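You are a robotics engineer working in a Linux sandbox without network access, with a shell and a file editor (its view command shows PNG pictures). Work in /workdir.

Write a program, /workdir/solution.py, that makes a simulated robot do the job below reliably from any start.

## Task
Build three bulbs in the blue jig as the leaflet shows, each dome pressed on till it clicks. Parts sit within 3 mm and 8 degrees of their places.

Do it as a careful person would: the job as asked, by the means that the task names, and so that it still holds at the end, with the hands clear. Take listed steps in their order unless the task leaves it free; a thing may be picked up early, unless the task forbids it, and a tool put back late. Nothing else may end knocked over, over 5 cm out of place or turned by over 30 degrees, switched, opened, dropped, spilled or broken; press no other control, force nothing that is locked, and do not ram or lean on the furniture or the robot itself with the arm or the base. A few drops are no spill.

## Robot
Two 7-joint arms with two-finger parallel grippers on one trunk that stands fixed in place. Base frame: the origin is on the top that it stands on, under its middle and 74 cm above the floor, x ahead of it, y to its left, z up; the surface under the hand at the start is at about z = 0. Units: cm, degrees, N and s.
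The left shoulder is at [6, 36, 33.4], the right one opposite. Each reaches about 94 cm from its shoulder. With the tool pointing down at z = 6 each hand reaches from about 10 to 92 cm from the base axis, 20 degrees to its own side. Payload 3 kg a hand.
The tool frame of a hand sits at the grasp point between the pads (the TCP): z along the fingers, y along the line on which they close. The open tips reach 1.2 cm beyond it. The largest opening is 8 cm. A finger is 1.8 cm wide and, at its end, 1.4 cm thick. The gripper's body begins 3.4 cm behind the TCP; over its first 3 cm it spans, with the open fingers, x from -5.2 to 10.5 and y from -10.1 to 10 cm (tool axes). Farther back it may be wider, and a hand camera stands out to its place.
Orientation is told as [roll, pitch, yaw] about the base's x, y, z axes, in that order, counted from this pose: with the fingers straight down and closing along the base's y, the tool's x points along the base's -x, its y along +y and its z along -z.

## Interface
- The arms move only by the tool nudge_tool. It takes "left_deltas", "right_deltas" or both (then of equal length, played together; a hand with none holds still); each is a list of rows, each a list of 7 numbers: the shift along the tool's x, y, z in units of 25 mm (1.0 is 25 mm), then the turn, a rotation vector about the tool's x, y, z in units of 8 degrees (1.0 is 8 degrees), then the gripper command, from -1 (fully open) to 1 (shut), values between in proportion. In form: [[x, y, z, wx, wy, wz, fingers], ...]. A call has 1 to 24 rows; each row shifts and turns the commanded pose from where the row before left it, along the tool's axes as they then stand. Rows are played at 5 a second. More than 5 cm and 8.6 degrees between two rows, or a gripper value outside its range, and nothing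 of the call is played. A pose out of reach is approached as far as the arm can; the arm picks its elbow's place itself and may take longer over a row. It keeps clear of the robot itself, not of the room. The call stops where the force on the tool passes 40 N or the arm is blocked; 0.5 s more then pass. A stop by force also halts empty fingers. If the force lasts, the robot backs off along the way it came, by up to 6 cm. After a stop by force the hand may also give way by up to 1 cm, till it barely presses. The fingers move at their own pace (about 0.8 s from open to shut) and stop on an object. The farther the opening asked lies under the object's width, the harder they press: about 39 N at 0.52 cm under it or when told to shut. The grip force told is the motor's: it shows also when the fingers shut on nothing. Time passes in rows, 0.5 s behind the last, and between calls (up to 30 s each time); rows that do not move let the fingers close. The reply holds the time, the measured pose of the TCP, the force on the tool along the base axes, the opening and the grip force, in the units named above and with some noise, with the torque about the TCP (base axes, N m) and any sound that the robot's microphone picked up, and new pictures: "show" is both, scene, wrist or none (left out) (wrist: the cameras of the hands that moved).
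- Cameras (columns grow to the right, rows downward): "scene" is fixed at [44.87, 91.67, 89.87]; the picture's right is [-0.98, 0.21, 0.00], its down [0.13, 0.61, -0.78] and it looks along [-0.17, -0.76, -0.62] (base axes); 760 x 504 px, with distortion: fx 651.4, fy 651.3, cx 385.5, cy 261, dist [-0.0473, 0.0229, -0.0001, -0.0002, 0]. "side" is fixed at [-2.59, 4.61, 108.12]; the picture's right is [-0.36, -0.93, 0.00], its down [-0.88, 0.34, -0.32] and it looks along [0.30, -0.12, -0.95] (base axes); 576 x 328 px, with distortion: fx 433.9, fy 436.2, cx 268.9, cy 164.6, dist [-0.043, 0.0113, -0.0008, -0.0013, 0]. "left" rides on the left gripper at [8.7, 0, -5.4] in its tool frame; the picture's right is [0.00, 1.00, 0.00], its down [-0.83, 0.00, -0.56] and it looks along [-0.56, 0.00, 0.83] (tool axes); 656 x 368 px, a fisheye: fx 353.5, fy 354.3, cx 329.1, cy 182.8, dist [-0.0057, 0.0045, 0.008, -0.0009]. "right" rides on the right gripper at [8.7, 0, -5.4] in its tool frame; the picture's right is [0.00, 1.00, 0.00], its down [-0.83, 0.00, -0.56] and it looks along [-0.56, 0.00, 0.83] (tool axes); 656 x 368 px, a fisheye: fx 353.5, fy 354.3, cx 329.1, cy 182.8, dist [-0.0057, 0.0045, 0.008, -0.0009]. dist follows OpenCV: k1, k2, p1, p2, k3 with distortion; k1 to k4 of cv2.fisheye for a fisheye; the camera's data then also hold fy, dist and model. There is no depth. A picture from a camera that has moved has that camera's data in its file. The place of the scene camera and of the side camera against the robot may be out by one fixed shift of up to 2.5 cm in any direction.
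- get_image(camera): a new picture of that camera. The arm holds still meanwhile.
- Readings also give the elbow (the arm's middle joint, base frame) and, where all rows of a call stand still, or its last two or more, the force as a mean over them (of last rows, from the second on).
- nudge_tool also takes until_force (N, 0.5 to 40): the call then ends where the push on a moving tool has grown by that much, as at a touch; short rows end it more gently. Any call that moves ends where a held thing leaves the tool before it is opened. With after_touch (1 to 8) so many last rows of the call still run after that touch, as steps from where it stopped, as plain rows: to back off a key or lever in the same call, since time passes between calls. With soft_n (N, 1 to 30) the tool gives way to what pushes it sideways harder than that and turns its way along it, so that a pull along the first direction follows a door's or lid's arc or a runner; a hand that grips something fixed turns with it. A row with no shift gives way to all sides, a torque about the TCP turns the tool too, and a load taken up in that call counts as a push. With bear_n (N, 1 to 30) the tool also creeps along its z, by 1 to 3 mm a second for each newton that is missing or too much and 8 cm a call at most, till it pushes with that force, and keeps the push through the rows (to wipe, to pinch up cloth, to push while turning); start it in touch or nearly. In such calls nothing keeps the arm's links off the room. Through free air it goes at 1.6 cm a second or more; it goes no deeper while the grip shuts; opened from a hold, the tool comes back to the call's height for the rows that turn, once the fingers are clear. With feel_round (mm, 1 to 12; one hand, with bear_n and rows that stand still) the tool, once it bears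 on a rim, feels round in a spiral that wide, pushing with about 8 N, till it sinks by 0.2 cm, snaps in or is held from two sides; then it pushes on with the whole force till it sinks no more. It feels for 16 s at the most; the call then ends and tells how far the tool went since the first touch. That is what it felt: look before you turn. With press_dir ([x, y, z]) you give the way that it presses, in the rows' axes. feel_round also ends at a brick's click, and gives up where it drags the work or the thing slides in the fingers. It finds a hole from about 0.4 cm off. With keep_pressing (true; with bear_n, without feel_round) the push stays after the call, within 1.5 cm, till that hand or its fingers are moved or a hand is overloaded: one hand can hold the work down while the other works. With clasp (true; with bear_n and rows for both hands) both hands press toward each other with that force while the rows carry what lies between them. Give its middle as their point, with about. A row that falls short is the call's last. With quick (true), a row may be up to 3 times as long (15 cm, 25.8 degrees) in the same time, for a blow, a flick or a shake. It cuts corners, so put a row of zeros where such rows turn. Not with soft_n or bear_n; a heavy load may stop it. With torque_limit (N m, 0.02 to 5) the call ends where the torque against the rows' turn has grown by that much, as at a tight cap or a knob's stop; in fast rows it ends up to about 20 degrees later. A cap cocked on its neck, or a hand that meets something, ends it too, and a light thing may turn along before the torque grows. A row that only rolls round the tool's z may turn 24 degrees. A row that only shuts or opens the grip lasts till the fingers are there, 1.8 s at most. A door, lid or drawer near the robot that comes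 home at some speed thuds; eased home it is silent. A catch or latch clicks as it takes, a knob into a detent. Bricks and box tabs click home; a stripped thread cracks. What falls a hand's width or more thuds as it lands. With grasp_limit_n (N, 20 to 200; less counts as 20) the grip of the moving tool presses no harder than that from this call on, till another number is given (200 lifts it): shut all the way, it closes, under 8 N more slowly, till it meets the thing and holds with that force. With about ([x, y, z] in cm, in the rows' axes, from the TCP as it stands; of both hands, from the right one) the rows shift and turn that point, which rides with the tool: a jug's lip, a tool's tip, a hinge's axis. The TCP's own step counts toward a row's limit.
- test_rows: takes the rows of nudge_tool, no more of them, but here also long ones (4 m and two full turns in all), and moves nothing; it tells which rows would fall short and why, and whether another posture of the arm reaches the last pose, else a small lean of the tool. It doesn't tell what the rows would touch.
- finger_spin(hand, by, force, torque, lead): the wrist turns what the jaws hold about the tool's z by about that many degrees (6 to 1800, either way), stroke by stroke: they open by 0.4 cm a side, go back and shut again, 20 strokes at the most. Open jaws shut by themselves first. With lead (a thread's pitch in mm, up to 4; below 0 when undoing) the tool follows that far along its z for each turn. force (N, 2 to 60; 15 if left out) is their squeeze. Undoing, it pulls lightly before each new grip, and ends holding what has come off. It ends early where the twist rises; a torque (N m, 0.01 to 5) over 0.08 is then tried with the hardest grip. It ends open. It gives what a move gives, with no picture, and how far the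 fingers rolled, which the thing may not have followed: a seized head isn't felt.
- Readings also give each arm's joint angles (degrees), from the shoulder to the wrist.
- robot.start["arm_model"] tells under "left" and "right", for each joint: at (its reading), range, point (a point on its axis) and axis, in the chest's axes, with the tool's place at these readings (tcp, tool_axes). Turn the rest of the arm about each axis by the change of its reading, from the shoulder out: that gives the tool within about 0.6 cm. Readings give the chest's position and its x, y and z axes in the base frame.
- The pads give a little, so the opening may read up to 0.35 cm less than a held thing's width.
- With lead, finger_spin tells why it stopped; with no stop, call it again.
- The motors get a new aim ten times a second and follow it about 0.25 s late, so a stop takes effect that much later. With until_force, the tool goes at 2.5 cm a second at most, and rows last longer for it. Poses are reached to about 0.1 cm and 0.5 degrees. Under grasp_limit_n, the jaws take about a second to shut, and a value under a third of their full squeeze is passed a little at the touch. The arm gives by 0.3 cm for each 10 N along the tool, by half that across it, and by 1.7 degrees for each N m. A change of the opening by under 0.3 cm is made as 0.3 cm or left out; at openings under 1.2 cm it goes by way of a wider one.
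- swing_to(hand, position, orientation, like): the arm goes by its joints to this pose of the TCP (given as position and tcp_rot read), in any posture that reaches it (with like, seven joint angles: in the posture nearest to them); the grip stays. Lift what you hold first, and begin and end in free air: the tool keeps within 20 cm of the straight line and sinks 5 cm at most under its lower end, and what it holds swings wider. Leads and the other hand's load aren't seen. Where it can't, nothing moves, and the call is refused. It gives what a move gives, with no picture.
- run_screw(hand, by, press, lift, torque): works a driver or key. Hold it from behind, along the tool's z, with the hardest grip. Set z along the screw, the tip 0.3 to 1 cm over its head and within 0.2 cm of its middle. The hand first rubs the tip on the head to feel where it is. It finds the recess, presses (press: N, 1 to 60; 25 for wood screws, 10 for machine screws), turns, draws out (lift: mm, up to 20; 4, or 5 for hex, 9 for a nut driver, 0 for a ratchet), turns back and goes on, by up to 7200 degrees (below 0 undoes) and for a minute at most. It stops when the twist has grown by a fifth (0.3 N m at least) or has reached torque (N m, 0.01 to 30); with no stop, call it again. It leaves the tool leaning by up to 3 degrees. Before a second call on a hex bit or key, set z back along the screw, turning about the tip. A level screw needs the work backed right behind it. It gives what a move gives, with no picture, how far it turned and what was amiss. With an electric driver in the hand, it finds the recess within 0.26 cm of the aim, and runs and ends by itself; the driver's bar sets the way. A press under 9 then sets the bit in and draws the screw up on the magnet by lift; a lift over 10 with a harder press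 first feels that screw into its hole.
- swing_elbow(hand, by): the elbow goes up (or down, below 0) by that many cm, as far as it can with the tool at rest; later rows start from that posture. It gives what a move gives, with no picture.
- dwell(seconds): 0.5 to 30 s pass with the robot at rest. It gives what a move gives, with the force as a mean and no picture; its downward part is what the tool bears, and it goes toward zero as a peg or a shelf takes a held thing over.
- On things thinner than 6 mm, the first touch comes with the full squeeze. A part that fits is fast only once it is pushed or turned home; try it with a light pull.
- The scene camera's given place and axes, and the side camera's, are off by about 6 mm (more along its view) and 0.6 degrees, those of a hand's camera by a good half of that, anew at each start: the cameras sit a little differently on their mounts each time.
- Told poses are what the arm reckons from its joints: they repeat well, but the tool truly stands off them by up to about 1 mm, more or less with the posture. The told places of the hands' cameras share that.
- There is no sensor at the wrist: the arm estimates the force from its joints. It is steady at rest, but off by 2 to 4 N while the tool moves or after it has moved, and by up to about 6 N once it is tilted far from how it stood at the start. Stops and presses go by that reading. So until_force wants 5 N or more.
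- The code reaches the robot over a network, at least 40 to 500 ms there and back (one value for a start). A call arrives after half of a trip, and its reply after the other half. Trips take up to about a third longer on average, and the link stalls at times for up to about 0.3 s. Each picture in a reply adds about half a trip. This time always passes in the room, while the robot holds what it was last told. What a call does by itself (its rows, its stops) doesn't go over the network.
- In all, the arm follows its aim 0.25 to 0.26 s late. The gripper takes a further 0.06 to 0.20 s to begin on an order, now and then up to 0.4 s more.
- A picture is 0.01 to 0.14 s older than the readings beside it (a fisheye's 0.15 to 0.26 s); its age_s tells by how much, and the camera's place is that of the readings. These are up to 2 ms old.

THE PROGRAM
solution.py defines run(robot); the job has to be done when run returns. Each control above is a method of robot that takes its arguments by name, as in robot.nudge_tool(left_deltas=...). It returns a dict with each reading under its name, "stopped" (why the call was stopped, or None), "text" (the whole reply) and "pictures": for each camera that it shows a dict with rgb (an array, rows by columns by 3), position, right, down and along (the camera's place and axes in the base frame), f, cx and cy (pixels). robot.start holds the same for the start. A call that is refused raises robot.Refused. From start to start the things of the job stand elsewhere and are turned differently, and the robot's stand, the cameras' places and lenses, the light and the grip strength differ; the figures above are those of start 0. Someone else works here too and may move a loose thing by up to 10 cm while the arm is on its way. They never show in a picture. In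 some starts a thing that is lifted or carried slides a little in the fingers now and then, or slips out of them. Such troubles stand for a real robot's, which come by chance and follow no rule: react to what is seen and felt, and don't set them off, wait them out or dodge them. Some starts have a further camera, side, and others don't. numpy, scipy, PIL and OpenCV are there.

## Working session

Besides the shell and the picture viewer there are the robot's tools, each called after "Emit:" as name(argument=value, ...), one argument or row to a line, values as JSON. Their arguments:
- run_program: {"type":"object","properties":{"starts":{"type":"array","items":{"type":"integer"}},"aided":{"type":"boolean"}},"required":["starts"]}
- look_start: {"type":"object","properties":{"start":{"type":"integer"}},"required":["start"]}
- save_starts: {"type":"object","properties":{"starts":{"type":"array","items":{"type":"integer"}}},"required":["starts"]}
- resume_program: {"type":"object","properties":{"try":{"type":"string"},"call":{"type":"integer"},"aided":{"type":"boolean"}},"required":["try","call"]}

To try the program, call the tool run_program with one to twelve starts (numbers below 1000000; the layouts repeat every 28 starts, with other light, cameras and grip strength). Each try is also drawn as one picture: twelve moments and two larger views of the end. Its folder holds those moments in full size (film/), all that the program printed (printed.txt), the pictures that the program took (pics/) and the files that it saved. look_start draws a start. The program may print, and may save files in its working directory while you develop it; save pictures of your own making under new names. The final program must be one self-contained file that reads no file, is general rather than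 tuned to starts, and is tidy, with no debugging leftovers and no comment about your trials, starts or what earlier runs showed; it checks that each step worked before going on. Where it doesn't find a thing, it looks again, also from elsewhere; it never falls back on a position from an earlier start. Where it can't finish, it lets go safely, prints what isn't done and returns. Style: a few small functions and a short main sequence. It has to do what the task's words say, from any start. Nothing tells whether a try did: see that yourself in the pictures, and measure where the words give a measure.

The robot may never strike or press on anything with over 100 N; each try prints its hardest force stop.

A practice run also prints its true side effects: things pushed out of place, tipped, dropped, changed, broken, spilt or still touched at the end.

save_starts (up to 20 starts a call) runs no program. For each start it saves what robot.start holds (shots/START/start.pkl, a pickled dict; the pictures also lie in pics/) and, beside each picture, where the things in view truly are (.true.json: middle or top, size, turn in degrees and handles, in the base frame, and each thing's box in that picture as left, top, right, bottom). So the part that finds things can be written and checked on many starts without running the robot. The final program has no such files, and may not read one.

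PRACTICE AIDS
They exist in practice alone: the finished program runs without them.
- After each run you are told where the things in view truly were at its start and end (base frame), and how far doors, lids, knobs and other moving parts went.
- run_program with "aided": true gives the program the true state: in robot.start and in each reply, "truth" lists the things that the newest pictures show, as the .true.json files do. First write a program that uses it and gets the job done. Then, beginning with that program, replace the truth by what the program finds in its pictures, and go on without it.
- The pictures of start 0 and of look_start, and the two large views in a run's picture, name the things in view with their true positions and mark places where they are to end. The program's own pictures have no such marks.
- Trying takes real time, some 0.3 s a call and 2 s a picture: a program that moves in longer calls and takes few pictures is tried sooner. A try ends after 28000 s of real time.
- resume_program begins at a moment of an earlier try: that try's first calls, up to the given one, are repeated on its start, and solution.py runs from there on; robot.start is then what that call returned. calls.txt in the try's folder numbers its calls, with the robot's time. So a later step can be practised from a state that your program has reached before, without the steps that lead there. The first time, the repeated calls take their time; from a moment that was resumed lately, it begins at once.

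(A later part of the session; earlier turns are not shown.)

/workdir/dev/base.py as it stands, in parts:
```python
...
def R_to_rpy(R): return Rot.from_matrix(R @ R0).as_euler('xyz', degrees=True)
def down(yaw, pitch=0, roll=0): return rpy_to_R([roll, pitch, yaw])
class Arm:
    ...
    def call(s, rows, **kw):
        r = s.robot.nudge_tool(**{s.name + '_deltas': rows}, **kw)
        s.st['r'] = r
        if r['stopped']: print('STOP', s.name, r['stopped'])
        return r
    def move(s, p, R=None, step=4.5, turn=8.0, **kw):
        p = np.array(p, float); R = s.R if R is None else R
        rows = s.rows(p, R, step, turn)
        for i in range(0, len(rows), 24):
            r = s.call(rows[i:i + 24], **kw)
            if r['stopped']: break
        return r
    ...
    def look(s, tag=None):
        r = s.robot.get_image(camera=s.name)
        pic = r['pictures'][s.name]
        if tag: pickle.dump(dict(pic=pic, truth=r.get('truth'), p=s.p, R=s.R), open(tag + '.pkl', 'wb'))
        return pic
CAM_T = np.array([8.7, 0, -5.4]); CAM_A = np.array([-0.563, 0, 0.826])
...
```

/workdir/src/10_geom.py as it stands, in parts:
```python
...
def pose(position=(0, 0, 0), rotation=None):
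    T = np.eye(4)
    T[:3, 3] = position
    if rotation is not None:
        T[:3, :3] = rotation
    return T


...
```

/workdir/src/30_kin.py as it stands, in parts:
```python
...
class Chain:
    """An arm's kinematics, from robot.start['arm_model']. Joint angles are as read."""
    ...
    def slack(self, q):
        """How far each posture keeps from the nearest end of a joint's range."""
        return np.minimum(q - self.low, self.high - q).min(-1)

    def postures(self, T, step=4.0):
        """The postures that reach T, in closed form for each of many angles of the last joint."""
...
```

Emit:
run_program(
  starts=[0],
  aided=true,
)

```text
start 0: the program ran to its end; ended at 150 s after 123 calls; force stops 0; side effects: none; picture: runs/006_start0/film.png
truly, at the start (base frame, cm): bulb body middle [48.7, 8.7, 3.4], turned -147.0 degrees; bulb driver middle [7.5, 7.7, 1.5], turned -10.0 degrees; diode plate middle [20.5, -26.7, 0.7], turned -174.0 degrees; bulb body middle [22.2, 26.7, 4.0], turned 54.0 degrees; bulb driver middle [29.5, 19.6, 2.1], turned 80.0 degrees; diode plate middle [19.6, -49.1, 0.7], turned -68.0 degrees; bulb body middle [19.4, -9.3, 3.4], turned -141.0 degrees; bulb driver middle [25.8, 13.8, 2.1], turned 21.0 degrees; diode plate middle [15.1, -62.6, 0.7], turned 139.0 degrees; opal dome middle [33.4, -32.1, 2.1], turned -107.0 degrees; opal dome middle [42.2, -12.7, 2.1], turned -163.0 degrees; opal dome middle [34.9, -53.4, 2.1], turned -72.0 degrees; leaflet middle [59.6, -18.6, 13.3], turned -92.0 degrees
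truly, at the end (base frame, cm): bulb body middle [48.7, 8.7, 3.4], turned -147.0 degrees; bulb driver middle [7.5, 7.7, 1.5], turned -10.0 degrees; diode plate middle [20.5, -26.7, 0.7], turned -174.0 degrees; bulb body middle [22.2, 26.7, 4.0], turned 54.0 degrees; bulb driver middle [29.2, -13.0, 5.5], turned -90.0 degrees; diode plate middle [19.6, -49.1, 0.7], turned -68.0 degrees; bulb body middle [29.2, -13.0, 4.6], turned -90.0 degrees; bulb driver middle [25.8, 13.8, 2.1], turned 21.0 degrees; diode plate middle [29.3, -13.1, 7.8], turned -151.0 degrees; opal dome middle [33.4, -32.1, 2.1], turned -107.0 degrees; opal dome middle [42.2, -12.7, 2.1], turned -163.0 degrees; opal dome middle [29.2, -13.0, 9.4], turned -72.0 degrees; leaflet middle [59.6, -18.6, 13.3], turned -92.0 degrees; scrap tray middle [32.2, 46.0, 1.5], turned -90.0 degrees
 [29.2, -13.0, 5.5], -90.0, 0), (' body', [29.2, -13.0, 4.6], -90.0, 0), ('plate', [29.3, -13.0, 9.2], -151.0, 0)]
plate in [ 29.2  -13.04   8.61] [0.3, 0.0, 1.6] w 1.09 25.5 True {}
    p_in [('river', [29.2, -13.0, 5.5], -90.0, 0), (' body', [29.2, -13.0, 4.6], -90.0, 0), ('plate', [29.3, -13.0, 7.8], -151.0, 0)]
open [ 29.2  -13.04   8.61] [0.2, 0.1, 0.9] w 1.6 0.1 False {}
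    p_done [('river', [29.2, -13.0, 5.5], -90.0, 0), (' body', [29.2, -13.0, 4.6], -90.0, 0), ('plate', [29.3, -13.0, 7.8], -151.0, 0)]
    m_pre [(' dome', [34.9, -53.4, 2.1], -72.0, 0)]
    m_at [(' dome', [34.9, -53.4, 2.1], -72.0, 0)]
closed [ 34.95 -53.46   1.47] [-0.3, 0.2, 1.2] w 5.58 22.9 False {}
    m_held [(' dome', [34.8, -53.3, 13.6], -72.0, 0)]
    m_hover [('river', [29.2, -13.0, 5.5], -90.0, 0), (' body', [29.2, -13.0, 4.6], -90.0, 0), ('plate', [29.3, -13.0, 7.8], -151.0, 0), (' dome', [29.1, -13.0, 12.6], -72.0, 0)]
dome on [ 29.23 -13.06   9.2 ] [0.1, 0.8, 1.0] w 5.58 22.3 True {}
    m_in [('river', [29.2, -13.0, 5.5], -90.0, 1), (' body', [29.2, -13.0, 4.6], -90.0, 1), ('plate', [29.2, -13.0, 7.8], -151.0, 1), (' dome', [29.1, -13.1, 9.8], -72.0, 0)]
    m_set [('river', [29.2, -13.0, 5.5], -90.0, 0), (' body', [29.2, -13.1, 4.6], -90.0, 0), ('plate', [29.3, -13.1, 7.8], -151.0, 0), (' dome', [29.2, -13.1, 9.5], -72.0, 0)]
press [ 29.2  -13.03  12.79] [-0.8, -0.1, 2.2] w 0.0 30.3 True {}
    m_pr6 [('river', [29.2, -13.0, 5.5], -90.0, 0), (' body', [29.2, -13.1, 4.6], -90.0, 0), ('plate', [29.3, -13.1, 7.8], -151.0, 0), (' dome', [29.2, -13.1, 9.5], -72.0, 0)]
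press [ 29.22 -12.98  12.81] [-0.7, -0.4, 2.7] w 0.0 30.5 True {}
    m_pr12 [('river', [29.2, -13.0, 5.5], -90.0, 0), (' body', [29.2, -13.0, 4.6], -90.0, 0), ('plate', [29.3, -13.1, 7.8], -151.0, 0), (' dome', [29.2, -13.1, 9.5], -72.0, 0)]
press [ 29.25 -13.04  12.71] [0.2, -0.3, -0.1] w 0.0 30.6 True {'heard': 'snap'}
    m_pr20 [('river', [29.2, -13.0, 5.5], -90.0, 0), (' body', [29.2, -13.0, 4.6], -90.0, 0), ('plate', [29.3, -13.1, 7.8], -151.0, 0), (' dome', [29.2, -13.0, 9.4], -72.0, 0)]
press [ 29.29 -12.99  12.67] [-0.2, 0.2, 4.2] w 0.0 29.6 True {}
    m_pr30 [('river', [29.2, -13.0, 5.5], -90.0, 0), (' body', [29.2, -13.0, 4.6], -90.0, 0), ('plate', [29.3, -13.1, 7.8], -151.0, 0), (' dome', [29.2, -13.0, 9.4], -72.0, 0)]
    m_done [('river', [29.2, -13.0, 5.5], -90.0, 0), (' body', [29.2, -13.0, 4.6], -90.0, 0), ('plate', [29.3, -13.1, 7.8], -151.0, 0), (' dome', [29.2, -13.0, 9.4], -72.0, 0)]
```

```bash
cd /workdir; sed -n 7,22p runs/006_start0/printed.txt | cut -c1-180; python3 dev/mont.py runs/006_start0/{d_in,d_done,p_pre,p_held,p_hover,p_low,p_done,m_pre,m_hover,m_in,m_set,m_done}.pkl -r -c 3 -o dev/m2.png
```

```text
    b_done [(' body', [29.2, -13.0, 4.6], -90.0, 0)]
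closed [29.39 19.56  4.22] [0.3, 0.7, 0.6] w 0.82 17.9 False {}
    d_hover [('river', [29.1, -13.1, 9.9], -90.0, 2), (' body', [29.2, -13.0, 4.6], -90.0, 0)]
driver in [ 29.15 -13.05   8.36] [-1.5, -1.8, 0.4] w 0.82 18.3 False {}
    d_in [('river', [29.1, -13.1, 6.2], -90.0, 2), (' body', [29.1, -13.0, 4.6], -90.0, 3)]
open [ 29.13 -13.06   8.36] [-1.9, -2.0, 0.1] w 1.21 0.1 False {}
    d_open [('river', [29.2, -13.0, 5.5], -90.0, 0), (' body', [29.2, -13.0, 4.6], -90.0, 0)]
touch [ 29.19 -13.11   8.16] [0.1, 0.8, 0.9] w 0.12 0.1 True {}
    d_done [('river', [29.2, -13.0, 5.5], -90.0, 0), (' body', [29.2, -13.0, 4.6], -90.0, 0)]
    p_pre [('plate', [15.1, -62.6, 0.7], 139.0, 0)]
    p_at [('plate', [15.1, -62.6, 0.7], 139.0, 0)]
closed [ 15.04 -62.56   1.54] [-0.3, -0.2, 1.2] w 1.09 25.1 False {}
    p_held [('plate', [15.2, -62.7, 12.3], 139.0, 0)]
    p_hover [('river', [29.2, -13.0, 5.5], -90.0, 0), (' body', [29.2, -13.0, 4.6], -90.0, 0), ('plate', [29.3, -13.0, 11.7], -151.0, 0)]
    p_low [('river', [29.2, -13.0, 5.5], -90.0, 0), (' body', [29.2, -13.0, 4.6], -90.0, 0), ('plate', [29.3, -13.0, 9.2], -151.0, 0)]
plate in [ 29.2  -13.04   8.61] [0.3, 0.0, 1.6] w 1.09 25.5 True {}
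```

View /workdir/dev/m2.png

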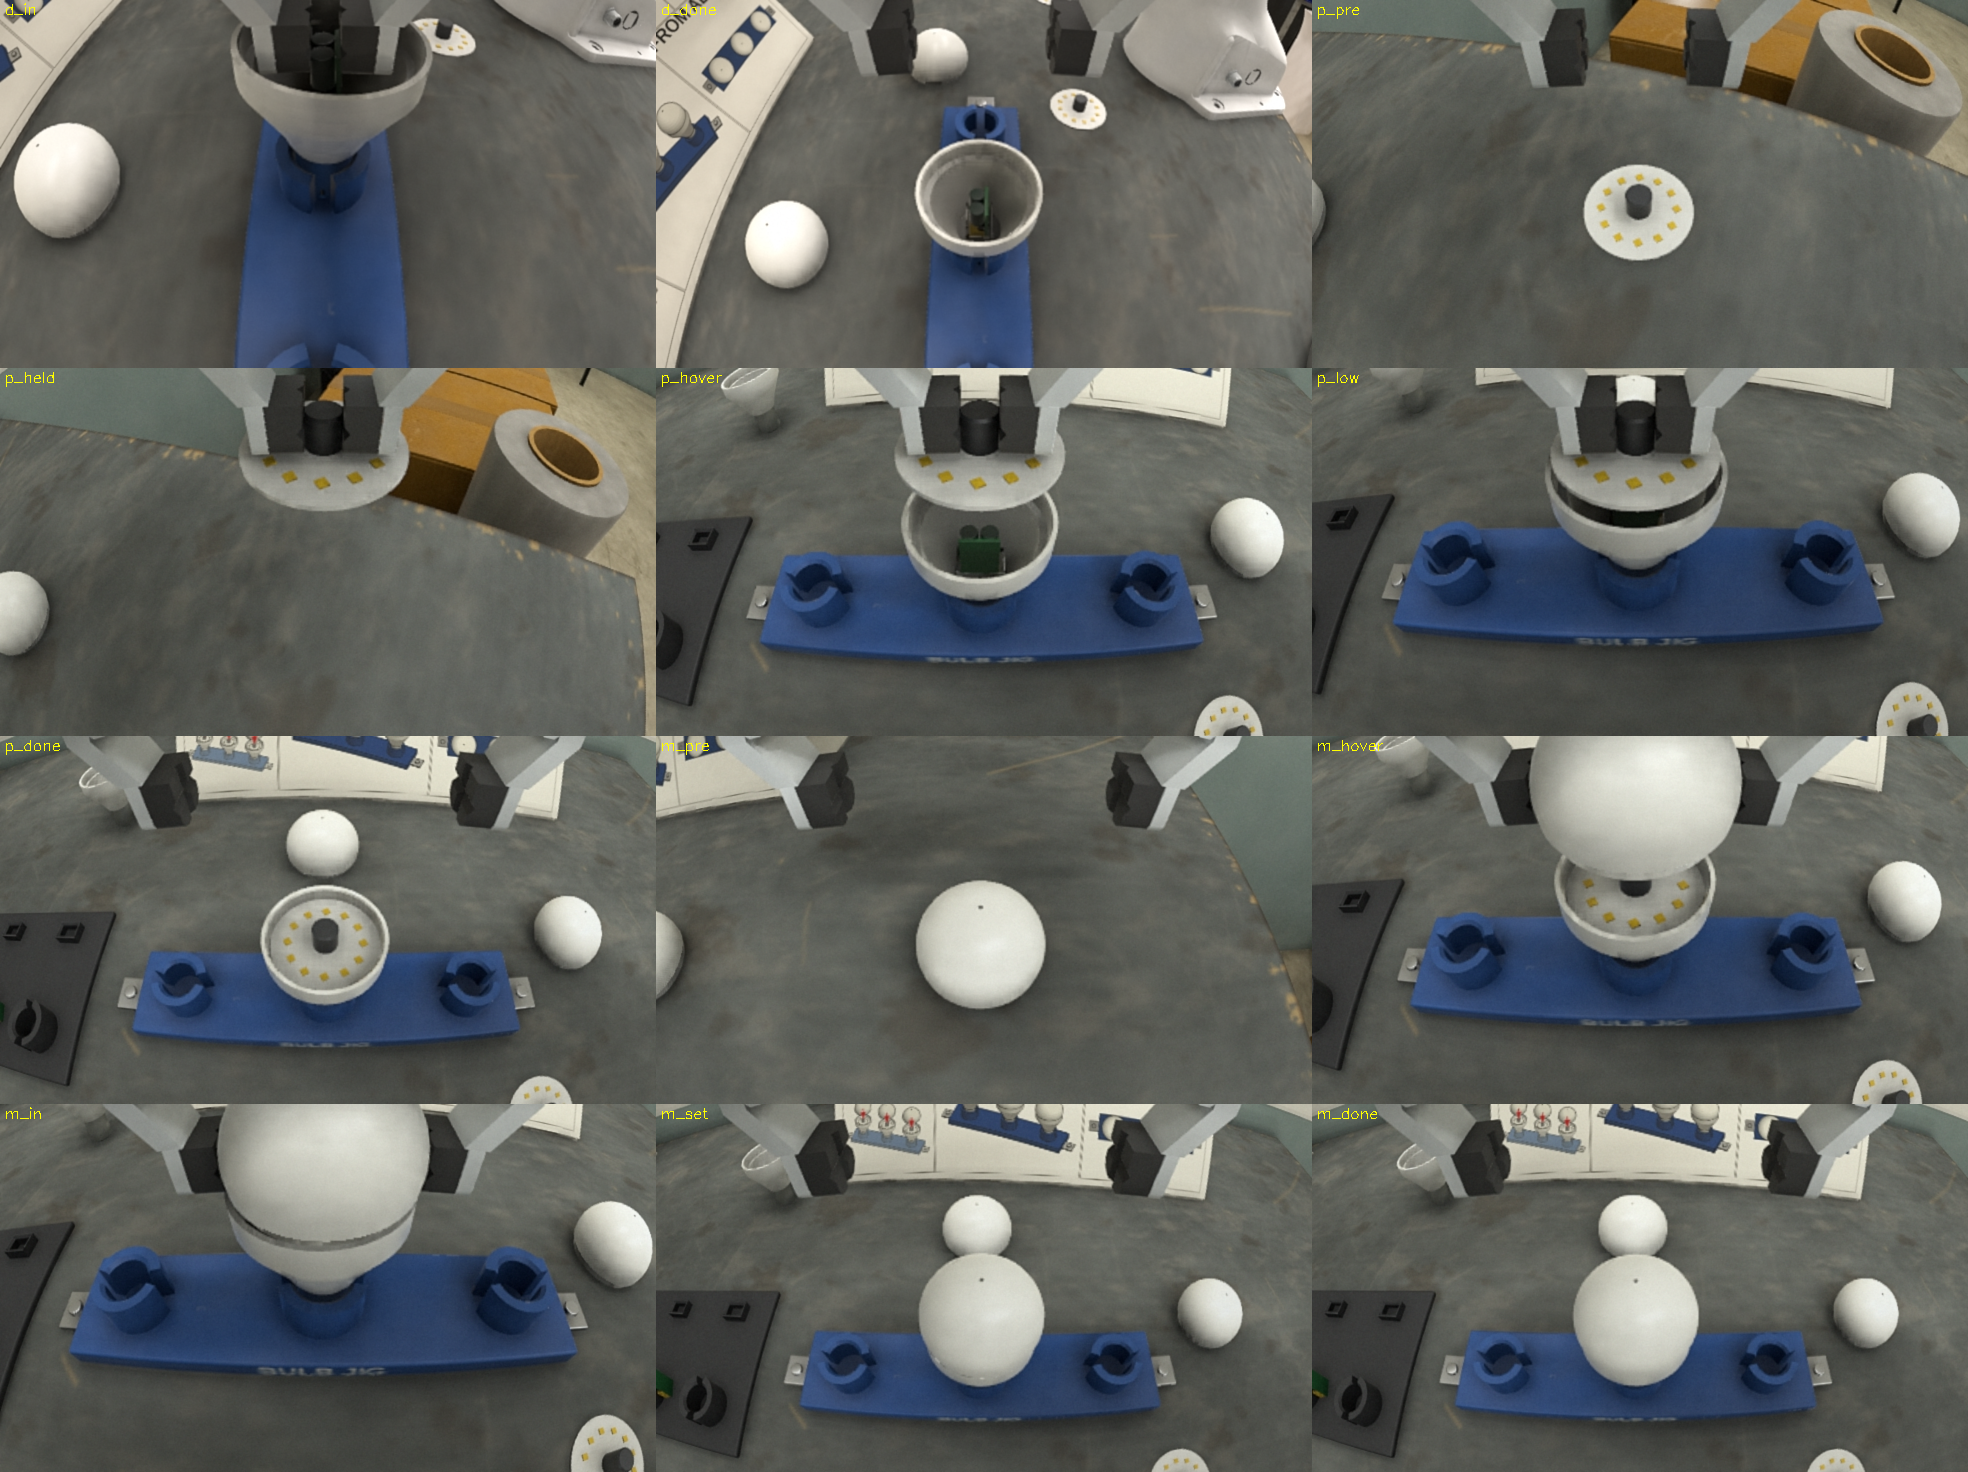

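```bash
cd /workdir
cat src/10_geom.py src/20_cam.py src/30_kin.py dev/base.py > solution.py; cat > dev/exp_common.py <<'EOF'
def swing(arm, ch, T, pick=None):
    q0 = np.array(arm.st['r'][arm.name + '_joint angles'])
    Q = ch.postures(T, 2)
    if not len(Q): print('noik'); return False
    cost = np.abs(Q - q0).sum(1) * 0.05 + np.abs(Q[:, 2]) - np.minimum(ch.slack(Q), 15) * 3 if pick is None else pick(Q)
    q = Q[np.argmin(cost)]
    t0 = arm.st['r']['clock']
    try:
        r = arm.robot.swing_to(hand=arm.name, position=[float(x) for x in T[:3, 3]], orientation=[float(x) for x in R_to_rpy(T[:3, :3])], like=[float(x) for x in q])
        arm.st['r'] = r
        if pick: print('swing', np.round(q), r[arm.name + '_joint angles'], arm.p - T[:3, 3], r['stopped'], round(r['clock'] - t0, 1))
        return True
    except arm.robot.Refused as e:
        print('refused', T[:3, 3], np.round(q), e); return False
def vpose(target, dist, yaw, pitch, roll=0):
    R = down(yaw, pitch, roll)
    return pose(np.array(target, float) - R @ (CAM_T + CAM_A * dist), R)
EOF
cat dev/exp_common.py >> solution.py; cat >> solution.py <<'EOF'
def run(robot):
    np.set_printoptions(precision=2, suppress=True, linewidth=200)
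    st = {'r': robot.start}
    L, Rr = Arm(robot, 'left', st), Arm(robot, 'right', st)
    C = {h: Chain(robot.start['arm_model'][h], np.array(robot.start['chest position'])) for h in ('left', 'right')}
    swing(Rr, C['right'], pose([30, -70, 32], down(-50)))
    for i, (tg, d, yaw, pitch) in enumerate([([6, -36, 12], 38, -90, -30), ([0, 0, 20], 40, -180, -45), ([0, 0, 20], 32, -90, -50), ([5, -5, 0], 45, -90, 25)]):
        if swing(L, C['left'], vpose(tg, d, yaw, pitch)): L.look(f'rb{i}')
    def probe(arm, pts, R):
        p0, R_0, rows = arm.p, arm.R, []
        for p in pts:
            rows += arm.rows(np.array(p, float), R, 400, 170, p0, R_0); p0, R_0 = np.array(p, float), R
        t = robot.test_rows(**{arm.name + '_deltas': rows})['text']
        print(pts[-2:], np.round(R_to_rpy(R)), t.replace('hand would fall short', '').replace('another posture of the arm reaches the last pose', 'other')[:170])
    swing(L, C['left'], pose([26, -16, 25], down(-90)))
    for z in (2, 6, 14, 24):
        probe(L, [[20, -22, z], [6, -36, z]], down(-135))
    probe(L, [[24, -18, 2], [6, -36, 2]], down(-45))
    probe(L, [[6, -18, 25], [6, -18, 2], [6, -36, 2]], down(-90))
    for z in (2, 6, 14, 24):
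        probe(L, [[22, 0, z], [0, 0, z]], down(-179))
    probe(L, [[2, -20, 25], [2, -20, 2], [2, 0, 2]], down(-90))
    # fine moves
    L.move([29, -13, 14]); p0 = L.p; out = []
    for d in ([.05, 0, 0], [.05, 0, 0], [.05, 0, 0], [-.05, 0, 0], [-.05, 0, 0], [0, .1, 0], [0, -.1, 0], [0, 0, -.1], [0, 0, -2], [0, 0, 0], [0, 0, 2], [0, 0, 0]):
        L.call([list(L.R.T @ np.array(d) / 2.5) + [0, 0, 0, -1]]); out.append((d, (L.p - p0).round(2).tolist()))
    print(out)
    swing(L, C['left'], pose([40, 45, 32], down(0)))
    for tg, yaw, z in (([16.4, -46], 138, 9), ([19.6, -49.1], 136, 12), ([11.4, -47.6], 115, 8), ([3.9, -51.1], 82, 9)):
        if swing(Rr, C['right'], pose(tg + [z], down(yaw)), lambda Q: -C['right'].slack(Q) + 100 * (Q[:, 1] < 0)):
            probe(Rr, [tg + [3]], down(yaw)); probe(Rr, [tg + [25]], down(yaw))
            r = Rr.move(tg + [4], step=2); print(Rr.p, r['right_joint angles'])
            r = Rr.move(tg + [z], step=2); print(Rr.p, r['right_joint angles'])
            robot.get_image(camera='scene')
EOF
```

```text
(no output)
```

Emit:
run_program(
  starts=[0],
)

```text
start 0: the program ran to its end; ended at 31 s after 37 calls; force stops 0; side effects: none; picture: runs/007_start0/film.png
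truly, at the start (base frame, cm): bulb body middle [48.7, 8.7, 3.4], turned -147.0 degrees; bulb driver middle [7.5, 7.7, 1.5], turned -10.0 degrees; diode plate middle [20.5, -26.7, 0.7], turned -174.0 degrees; bulb body middle [22.2, 26.7, 4.0], turned 54.0 degrees; bulb driver middle [29.5, 19.6, 2.1], turned 80.0 degrees; diode plate middle [19.6, -49.1, 0.7], turned -68.0 degrees; bulb body middle [19.4, -9.3, 3.4], turned -141.0 degrees; bulb driver middle [25.8, 13.8, 2.1], turned 21.0 degrees; diode plate middle [15.1, -62.6, 0.7], turned 139.0 degrees; opal dome middle [33.4, -32.1, 2.1], turned -107.0 degrees; opal dome middle [42.2, -12.7, 2.1], turned -163.0 degrees; opal dome middle [34.9, -53.4, 2.1], turned -72.0 degrees; leaflet middle [59.6, -18.6, 13.3], turned -92.0 degrees
truly, at the end (base frame, cm): bulb body middle [48.7, 8.7, 3.4], turned -147.0 degrees; bulb driver middle [7.5, 7.7, 1.5], turned -10.0 degrees; diode plate middle [20.5, -26.7, 0.7], turned -174.0 degrees; bulb body middle [22.2, 26.7, 4.0], turned 54.0 degrees; bulb driver middle [29.5, 19.6, 2.1], turned 80.0 degrees; diode plate middle [19.6, -49.1, 0.7], turned -68.0 degrees; bulb body middle [19.4, -9.3, 3.4], turned -141.0 degrees; bulb driver middle [25.8, 13.8, 2.1], turned 21.0 degrees; diode plate middle [15.1, -62.6, 0.7], turned 139.0 degrees; opal dome middle [33.4, -32.1, 2.1], turned -107.0 degrees; opal dome middle [42.2, -12.7, 2.1], turned -163.0 degrees; opal dome middle [34.9, -53.4, 2.1], turned -72.0 degrees; scrap tray middle [32.2, 46.0, 1.5], turned -90.0 degrees; leaflet middle [60.1, 73.0, 13.3], turned -90.0 degrees
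 the arm would meet the other arm; short by 19.8 cm and 0.0 degrees; no clear posture reaches the last pose from here)
[[20, -22, 24], [6, -36, 24]] [   0.    0. -135.] left : row 2 (row 2: the arm would meet the other arm; short by 19.9 cm and 0.0 degrees; no clear posture reaches the last pose from here)
[[24, -18, 2], [6, -36, 2]] [  0.   0. -45.] left : row 2 (row 2: the arm would meet the robot's body; short by 21.0 cm and 0.0 degrees; no clear posture reaches the last pose from here)
[[6, -18, 2], [6, -36, 2]] [  0.   0. -90.] left : row 3 (row 3: the arm would meet the robot's body; short by 15.5 cm and 0.0 degrees; no clear posture reaches the last pose from here)
[[22, 0, 2], [0, 0, 2]] [   0.    0. -179.] left : row 2 (row 2: the arm would meet the robot's body; short by 8.5 cm and 0.0 degrees; no clear posture reaches the last pose from here)
[[22, 0, 6], [0, 0, 6]] [   0.    0. -179.] left : row 2 (row 2: the arm would meet the robot's body; short by 7.0 cm and 0.0 degrees; no clear posture reaches the last pose from here)
[[22, 0, 14], [0, 0, 14]] [   0.    0. -179.] left : row 2 (row 2: the arm would meet the robot's body; short by 5.2 cm and 0.0 degrees; no clear posture reaches the last pose from here)
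[[22, 0, 24], [0, 0, 24]] [   0.    0. -179.] left : row 2 (row 2: the arm would meet the robot's body; short by 3.0 cm and 0.0 degrees; no clear posture reaches the last pose from here; it does with the tool turned 
[[2, -20, 2], [2, 0, 2]] [  0.   0. -90.] left : row 1, 3 (row 1: the arm would meet the other arm; short by 2.4 cm and 0.0 degrees; no clear posture reaches the last pose from here)
[([0.05, 0, 0], [0.05, 0.01, 0.04]), ([0.05, 0, 0], [0.12, -0.03, 0.04]), ([0.05, 0, 0], [0.11, -0.03, 0.04]), ([-0.05, 0, 0], [0.11, -0.03, 0.04]), ([-0.05, 0, 0], [0.0, -0.01, 0.03]), ([0, 0.1, 0], [0.03, 0.11, 0.07]), ([0, -0.1, 0], [0.01, 0.0, 0.04]), ([0, 0, -0.1], [0.12, -0.02, -0.08]), ([0, 0, -2], [0.02, -0.02, -2.07]), ([0, 0, 0], [0.0, -0.01, -2.07]), ([0, 0, 2], [0.09, 0.02, -0.09]), ([0, 0, 0], [0.08, -0.03, -0.05])]
refused [ 16.4 -46.    9. ] [  76.    6. -130.  171. -161.  -13.  -31.] it found no way there; nothing moved
refused [ 19.6 -49.1  12. ] [-152.   11.  119.  165.  154.  -23.   35.] it found no way there; nothing moved
refused [ 11.4 -47.6   8. ] [  58.    4. -133.  174. -163.   -9.  -27.] it found no way there; nothing moved
refused [  3.9 -51.1   9. ] [153.   5. 119. 170. 159. -14.  31.] it found no way there; nothing moved
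```

```bash
cd /workdir; ls; ls src dev runs; cat src/10_geom.py src/20_cam.py src/30_kin.py
```

```text
dev
pics
runs
shots
solution.py
src
start0
dev:
base.py
cal0.npy
exp_common.py
fk0.py
lib.py
m1.png
m2.png
m2.py
m_jig.py
m_parts.py
meas.py
mont.py
scenes0.png
scenes1.png
scenes2.png
scenes3.png
scenes4.png
scenes5.png
scenes6.png
t_kin.py

runs:
003_start0
004_start0
005_start0
006_start0
007_start0

src:
10_geom.py
20_cam.py
30_kin.py
import cv2
import numpy as np
from scipy import ndimage
from scipy.optimize import least_squares
from scipy.spatial.transform import Rotation

# ---------------------------------------------------------------- geometry (cm, degrees)

X, Y, Z = np.eye(3)
DOWN = np.diag([-1.0, 1.0, -1.0])


def unit(v):
    return v / np.maximum(np.linalg.norm(v, axis=-1, keepdims=True), 1e-12)


def turn(axis, angle):
    """Rotation matrix (or a stack of them) about a unit axis."""
    return Rotation.from_rotvec(np.multiply.outer(np.radians(angle), axis)).as_matrix()


def pose(position=(0, 0, 0), rotation=None):
    T = np.eye(4)
    T[:3, 3] = position
    if rotation is not None:
        T[:3, :3] = rotation
    return T


def apply(T, points):
    return np.asarray(points) @ T[:3, :3].T + T[:3, 3]


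def inv(T):
    return pose(-T[:3, :3].T @ T[:3, 3], T[:3, :3].T)


def shifted(T, by):
    return pose(by) @ T


def twist(v):
    """The pose given by a shift and a rotation vector in degrees."""
    return pose(v[:3], Rotation.from_rotvec(v[3:], degrees=True).as_matrix())


def rotvec(R):
    return Rotation.from_matrix(R).as_rotvec(degrees=True)


def gap(A, B):
    """Distance and angle between two poses."""
    return np.linalg.norm(A[:3, 3] - B[:3, 3]), np.linalg.norm(rotvec(A[:3, :3].T @ B[:3, :3]))


def between(A, B, share):
    spin = Rotation.from_rotvec(share * rotvec(A[:3, :3].T @ B[:3, :3]), degrees=True)
    return pose(A[:3, 3] + share * (B[:3, 3] - A[:3, 3]), A[:3, :3] @ spin.as_matrix())


def yaw_of(v):
    return np.degrees(np.arctan2(v[1], v[0]))


def tilt_of(T):
    return np.degrees(np.arccos(np.clip(T[2, 2], -1, 1)))


def wrap(angle, period=360):
    return (angle + period / 2) % period - period / 2


def circle(radius, z, n=48):
    a = np.arange(n) * 2 * np.pi / n
    return np.stack([radius * np.cos(a), radius * np.sin(a), np.full(n, z)], 1)


def grid(*axes):
    return np.stack(np.meshgrid(*axes, indexing='ij'), -1).reshape(-1, len(axes)).astype(float)


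# ---------------------------------------------------------------- cameras

class View:
    """A picture with its camera. T is the camera's pose: x right, y down, z along."""

    def __init__(self, picture, T=None, tool=None, opening=8.0):
        self.rgb = np.asarray(picture['rgb'], np.float32)
        self.grey = self.rgb.mean(2)
        self.f = np.array([picture['f'], picture.get('fy', picture['f'])], float)
        self.c = np.array([picture['cx'], picture['cy']], float)
        self.k = np.array(picture.get('dist', np.zeros(5)), float)
        self.fisheye = picture.get('model') == 'fisheye'
        axes = np.array([picture['right'], picture['down'], picture['along']], float).T
        self.told = pose(picture['position'], Rotation.from_matrix(axes).as_matrix())
        self.T = self.told if T is None else T
        self.tool, self.opening = tool, opening

    def bend(self, theta):
        """Distance from the picture's centre, in focal lengths, of a ray at this angle."""
        k = self.k
        if self.fisheye:
            t = theta ** 2
            return theta * (1 + t * (k[0] + t * (k[1] + t * (k[2] + t * k[3]))))
        r = np.tan(np.minimum(theta, 1.1))
        return r * (1 + r ** 2 * (k[0] + r ** 2 * k[1]))

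    def project(self, points):
        p = (np.asarray(points) - self.T[:3, 3]) @ self.T[:3, :3]
        r = np.maximum(np.hypot(p[..., 0], p[..., 1]), 1e-9)
        theta = np.minimum(np.arctan2(r, p[..., 2]), 1.6)
        return p[..., :2] * (self.bend(theta) / r)[..., None] * self.f + self.c

    def rays(self, pixels):
        d = (np.asarray(pixels, float) - self.c) / self.f
        r = np.maximum(np.linalg.norm(d, axis=-1), 1e-9)
        angles = np.linspace(0, 1.4 if self.fisheye else 1.1, 600)
        theta = np.interp(r, self.bend(angles), angles)
        local = np.concatenate([d * (np.sin(theta) / r)[..., None], np.cos(theta)[..., None]], -1)
        return local @ self.T[:3, :3].T

    def on_level(self, pixels, z):
        """Where the rays through these pixels meet the level plane at height z."""
        d = self.rays(pixels)
        return self.T[:3, 3] + d * ((z - self.T[2, 3]) / np.minimum(d[..., 2], -1e-3))[..., None]

    def inside(self, pixels, margin=2):
        size = np.array(self.grey.shape[::-1]) - 1
        return ((pixels >= margin) & (pixels <= size - margin)).all(-1)


def sample(image, pixels):
    """The picture's values at (sub)pixels of any shape."""
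    flat = np.asarray(pixels, np.float32).reshape(-1, 2)
    rows = np.resize(flat, (-(-len(flat) // 1024), 1024, 2))
    out = cv2.remap(image, rows, None, cv2.INTER_LINEAR, borderMode=cv2.BORDER_REPLICATE)
    return out.reshape((-1,) + image.shape[2:])[:len(flat)].reshape(pixels.shape[:-1] + image.shape[2:])


# ---------------------------------------------------------------- arm kinematics

class Chain:
    """An arm's kinematics, from robot.start['arm_model']. Joint angles are as read."""

    def __init__(self, model, chest):
        points, axes = np.array(model['point']) + chest, unit(np.array(model['axis']))
        tcp = np.array(model['tcp']) + chest
        for j in range(6, -1, -1):      # stretch the arm straight up, where all readings are 0
            R = turn(axes[j], -model['at'][j])
            points[j + 1:] = (points[j + 1:] - points[j]) @ R.T + points[j]
            axes[j + 1:] = axes[j + 1:] @ R.T
            tcp = R @ (tcp - points[j]) + points[j]
        self.points, self.axes, self.tcp = points, np.round(axes), tcp
        self.shoulder = points[0]
        self.signs = self.axes.sum(1)
        self.low, self.high = np.array(model['range']).T

    def frames(self, q):
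        """For postures q (n, 7): how each link has moved from the stretched arm (n, 7, 4, 4)."""
        q = np.atleast_2d(q)
        out = np.zeros((len(q), 7, 4, 4))
        T = np.eye(4)
        for j in range(7):
            step = np.tile(np.eye(4), (len(q), 1, 1))
            step[:, :3, :3] = turn(self.axes[j], q[:, j])
            step[:, :3, 3] = self.points[j] - step[:, :3, :3] @ self.points[j]
            T = out[:, j] = T @ step
        return out

    def tool(self, q):
        return self.frames(q)[0, 6] @ pose(self.tcp)

    def slack(self, q):
        """How far each posture keeps from the nearest end of a joint's range."""
        return np.minimum(q - self.low, self.high - q).min(-1)

    def postures(self, T, step=4.0):
        """The postures that reach T, in closed form for each of many angles of the last joint."""
        upper, fore = self.points[3] - self.points[0], self.points[4] - self.points[3]
        q7 = np.tile(np.arange(self.low[6], self.high[6], step), 2)
        R6 = T[:3, :3] @ turn(Z, -q7 * self.signs[6])
        reach = T[:3, 3] - R6 @ (self.tcp - self.points[4]) - self.shoulder
        with np.errstate(invalid='ignore', divide='ignore'):
            bend = np.arccos(((reach ** 2).sum(1) - upper @ upper - fore @ fore)
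                             / (2 * np.linalg.norm(upper) * np.linalg.norm(fore)))
            q4 = np.degrees(bend + np.arctan2(upper[0], upper[2]) - np.arctan2(fore[0], fore[2]))
            in4 = turn(Y, -np.nan_to_num(q4)) @ upper + fore
            in6 = np.einsum('nji,nj->ni', R6, reach)
            spread = np.arccos(in4[:, 2] / np.hypot(in6[:, 0], in6[:, 2]))
        q6 = np.degrees(np.repeat([1, -1], len(q7) // 2) * spread - np.arctan2(in6[:, 0], in6[:, 2]))
        ok = np.isfinite(q4 + q6)
        if not ok.any():
            return np.zeros((0, 7))
        q4, q6, q7, in4, in6, R6 = (a[ok] for a in (q4, q6, q7, in4, in6, R6))
        q5 = yaw_of(in4.T) - yaw_of(np.einsum('nij,nj->in', turn(Y, q6), in6))
        R3 = R6 @ turn(Y, -q6) @ turn(Z, -q5) @ turn(Y, -q4)
        q1, q3 = yaw_of(R3[:, :, 2].T), yaw_of([-R3[:, 2, 0], R3[:, 2, 1]])
        q2 = np.degrees(np.arccos(np.clip(R3[:, 2, 2], -1, 1)))
        q = np.vstack([np.stack([q1, q2, q3, q4, q5, q6, q7 * self.signs[6]], 1),
                       np.stack([q1 + 180, -q2, q3 + 180, q4, q5, q6, q7 * self.signs[6]], 1)]) * self.signs
        middle = (self.low + self.high) / 2
        q = wrap(q - middle) + middle
        return q[self.slack(q) > 0]

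    def follow(self, q, T, rounds=12):
        """The postures near q (n, 7) that reach T, and whether each of them does."""
        q = np.array(q, float, ndmin=2)
        for _ in range(rounds):
            F = self.frames(q)
            tcp = F[:, 6, :3, :3] @ self.tcp + F[:, 6, :3, 3]
            spin = Rotation.from_matrix(T[..., :3, :3] @ F[:, 6, :3, :3].transpose(0, 2, 1)).as_rotvec()
            error = np.hstack([T[..., :3, 3] - tcp, 25 * spin])
            size = np.linalg.norm(error, axis=1)
            if size.max() < 0.02:
                break
            axes = np.einsum('njab,jb->nja', F[..., :3, :3], self.axes)
            points = np.einsum('njab,jb->nja', F[..., :3, :3], self.points) + F[..., :3, 3]
            J = np.concatenate([np.cross(axes, tcp[:, None] - points), 25 * axes], 2)
            error *= np.minimum(1, 5 / np.maximum(size, 1e-9))[:, None]
            pull = np.linalg.solve(J.transpose(0, 2, 1) @ J + 0.5 * np.eye(6), error[..., None])
            q = np.clip(q + np.degrees(J @ pull)[..., 0], self.low, self.high)
        return q, size < 0.1
```

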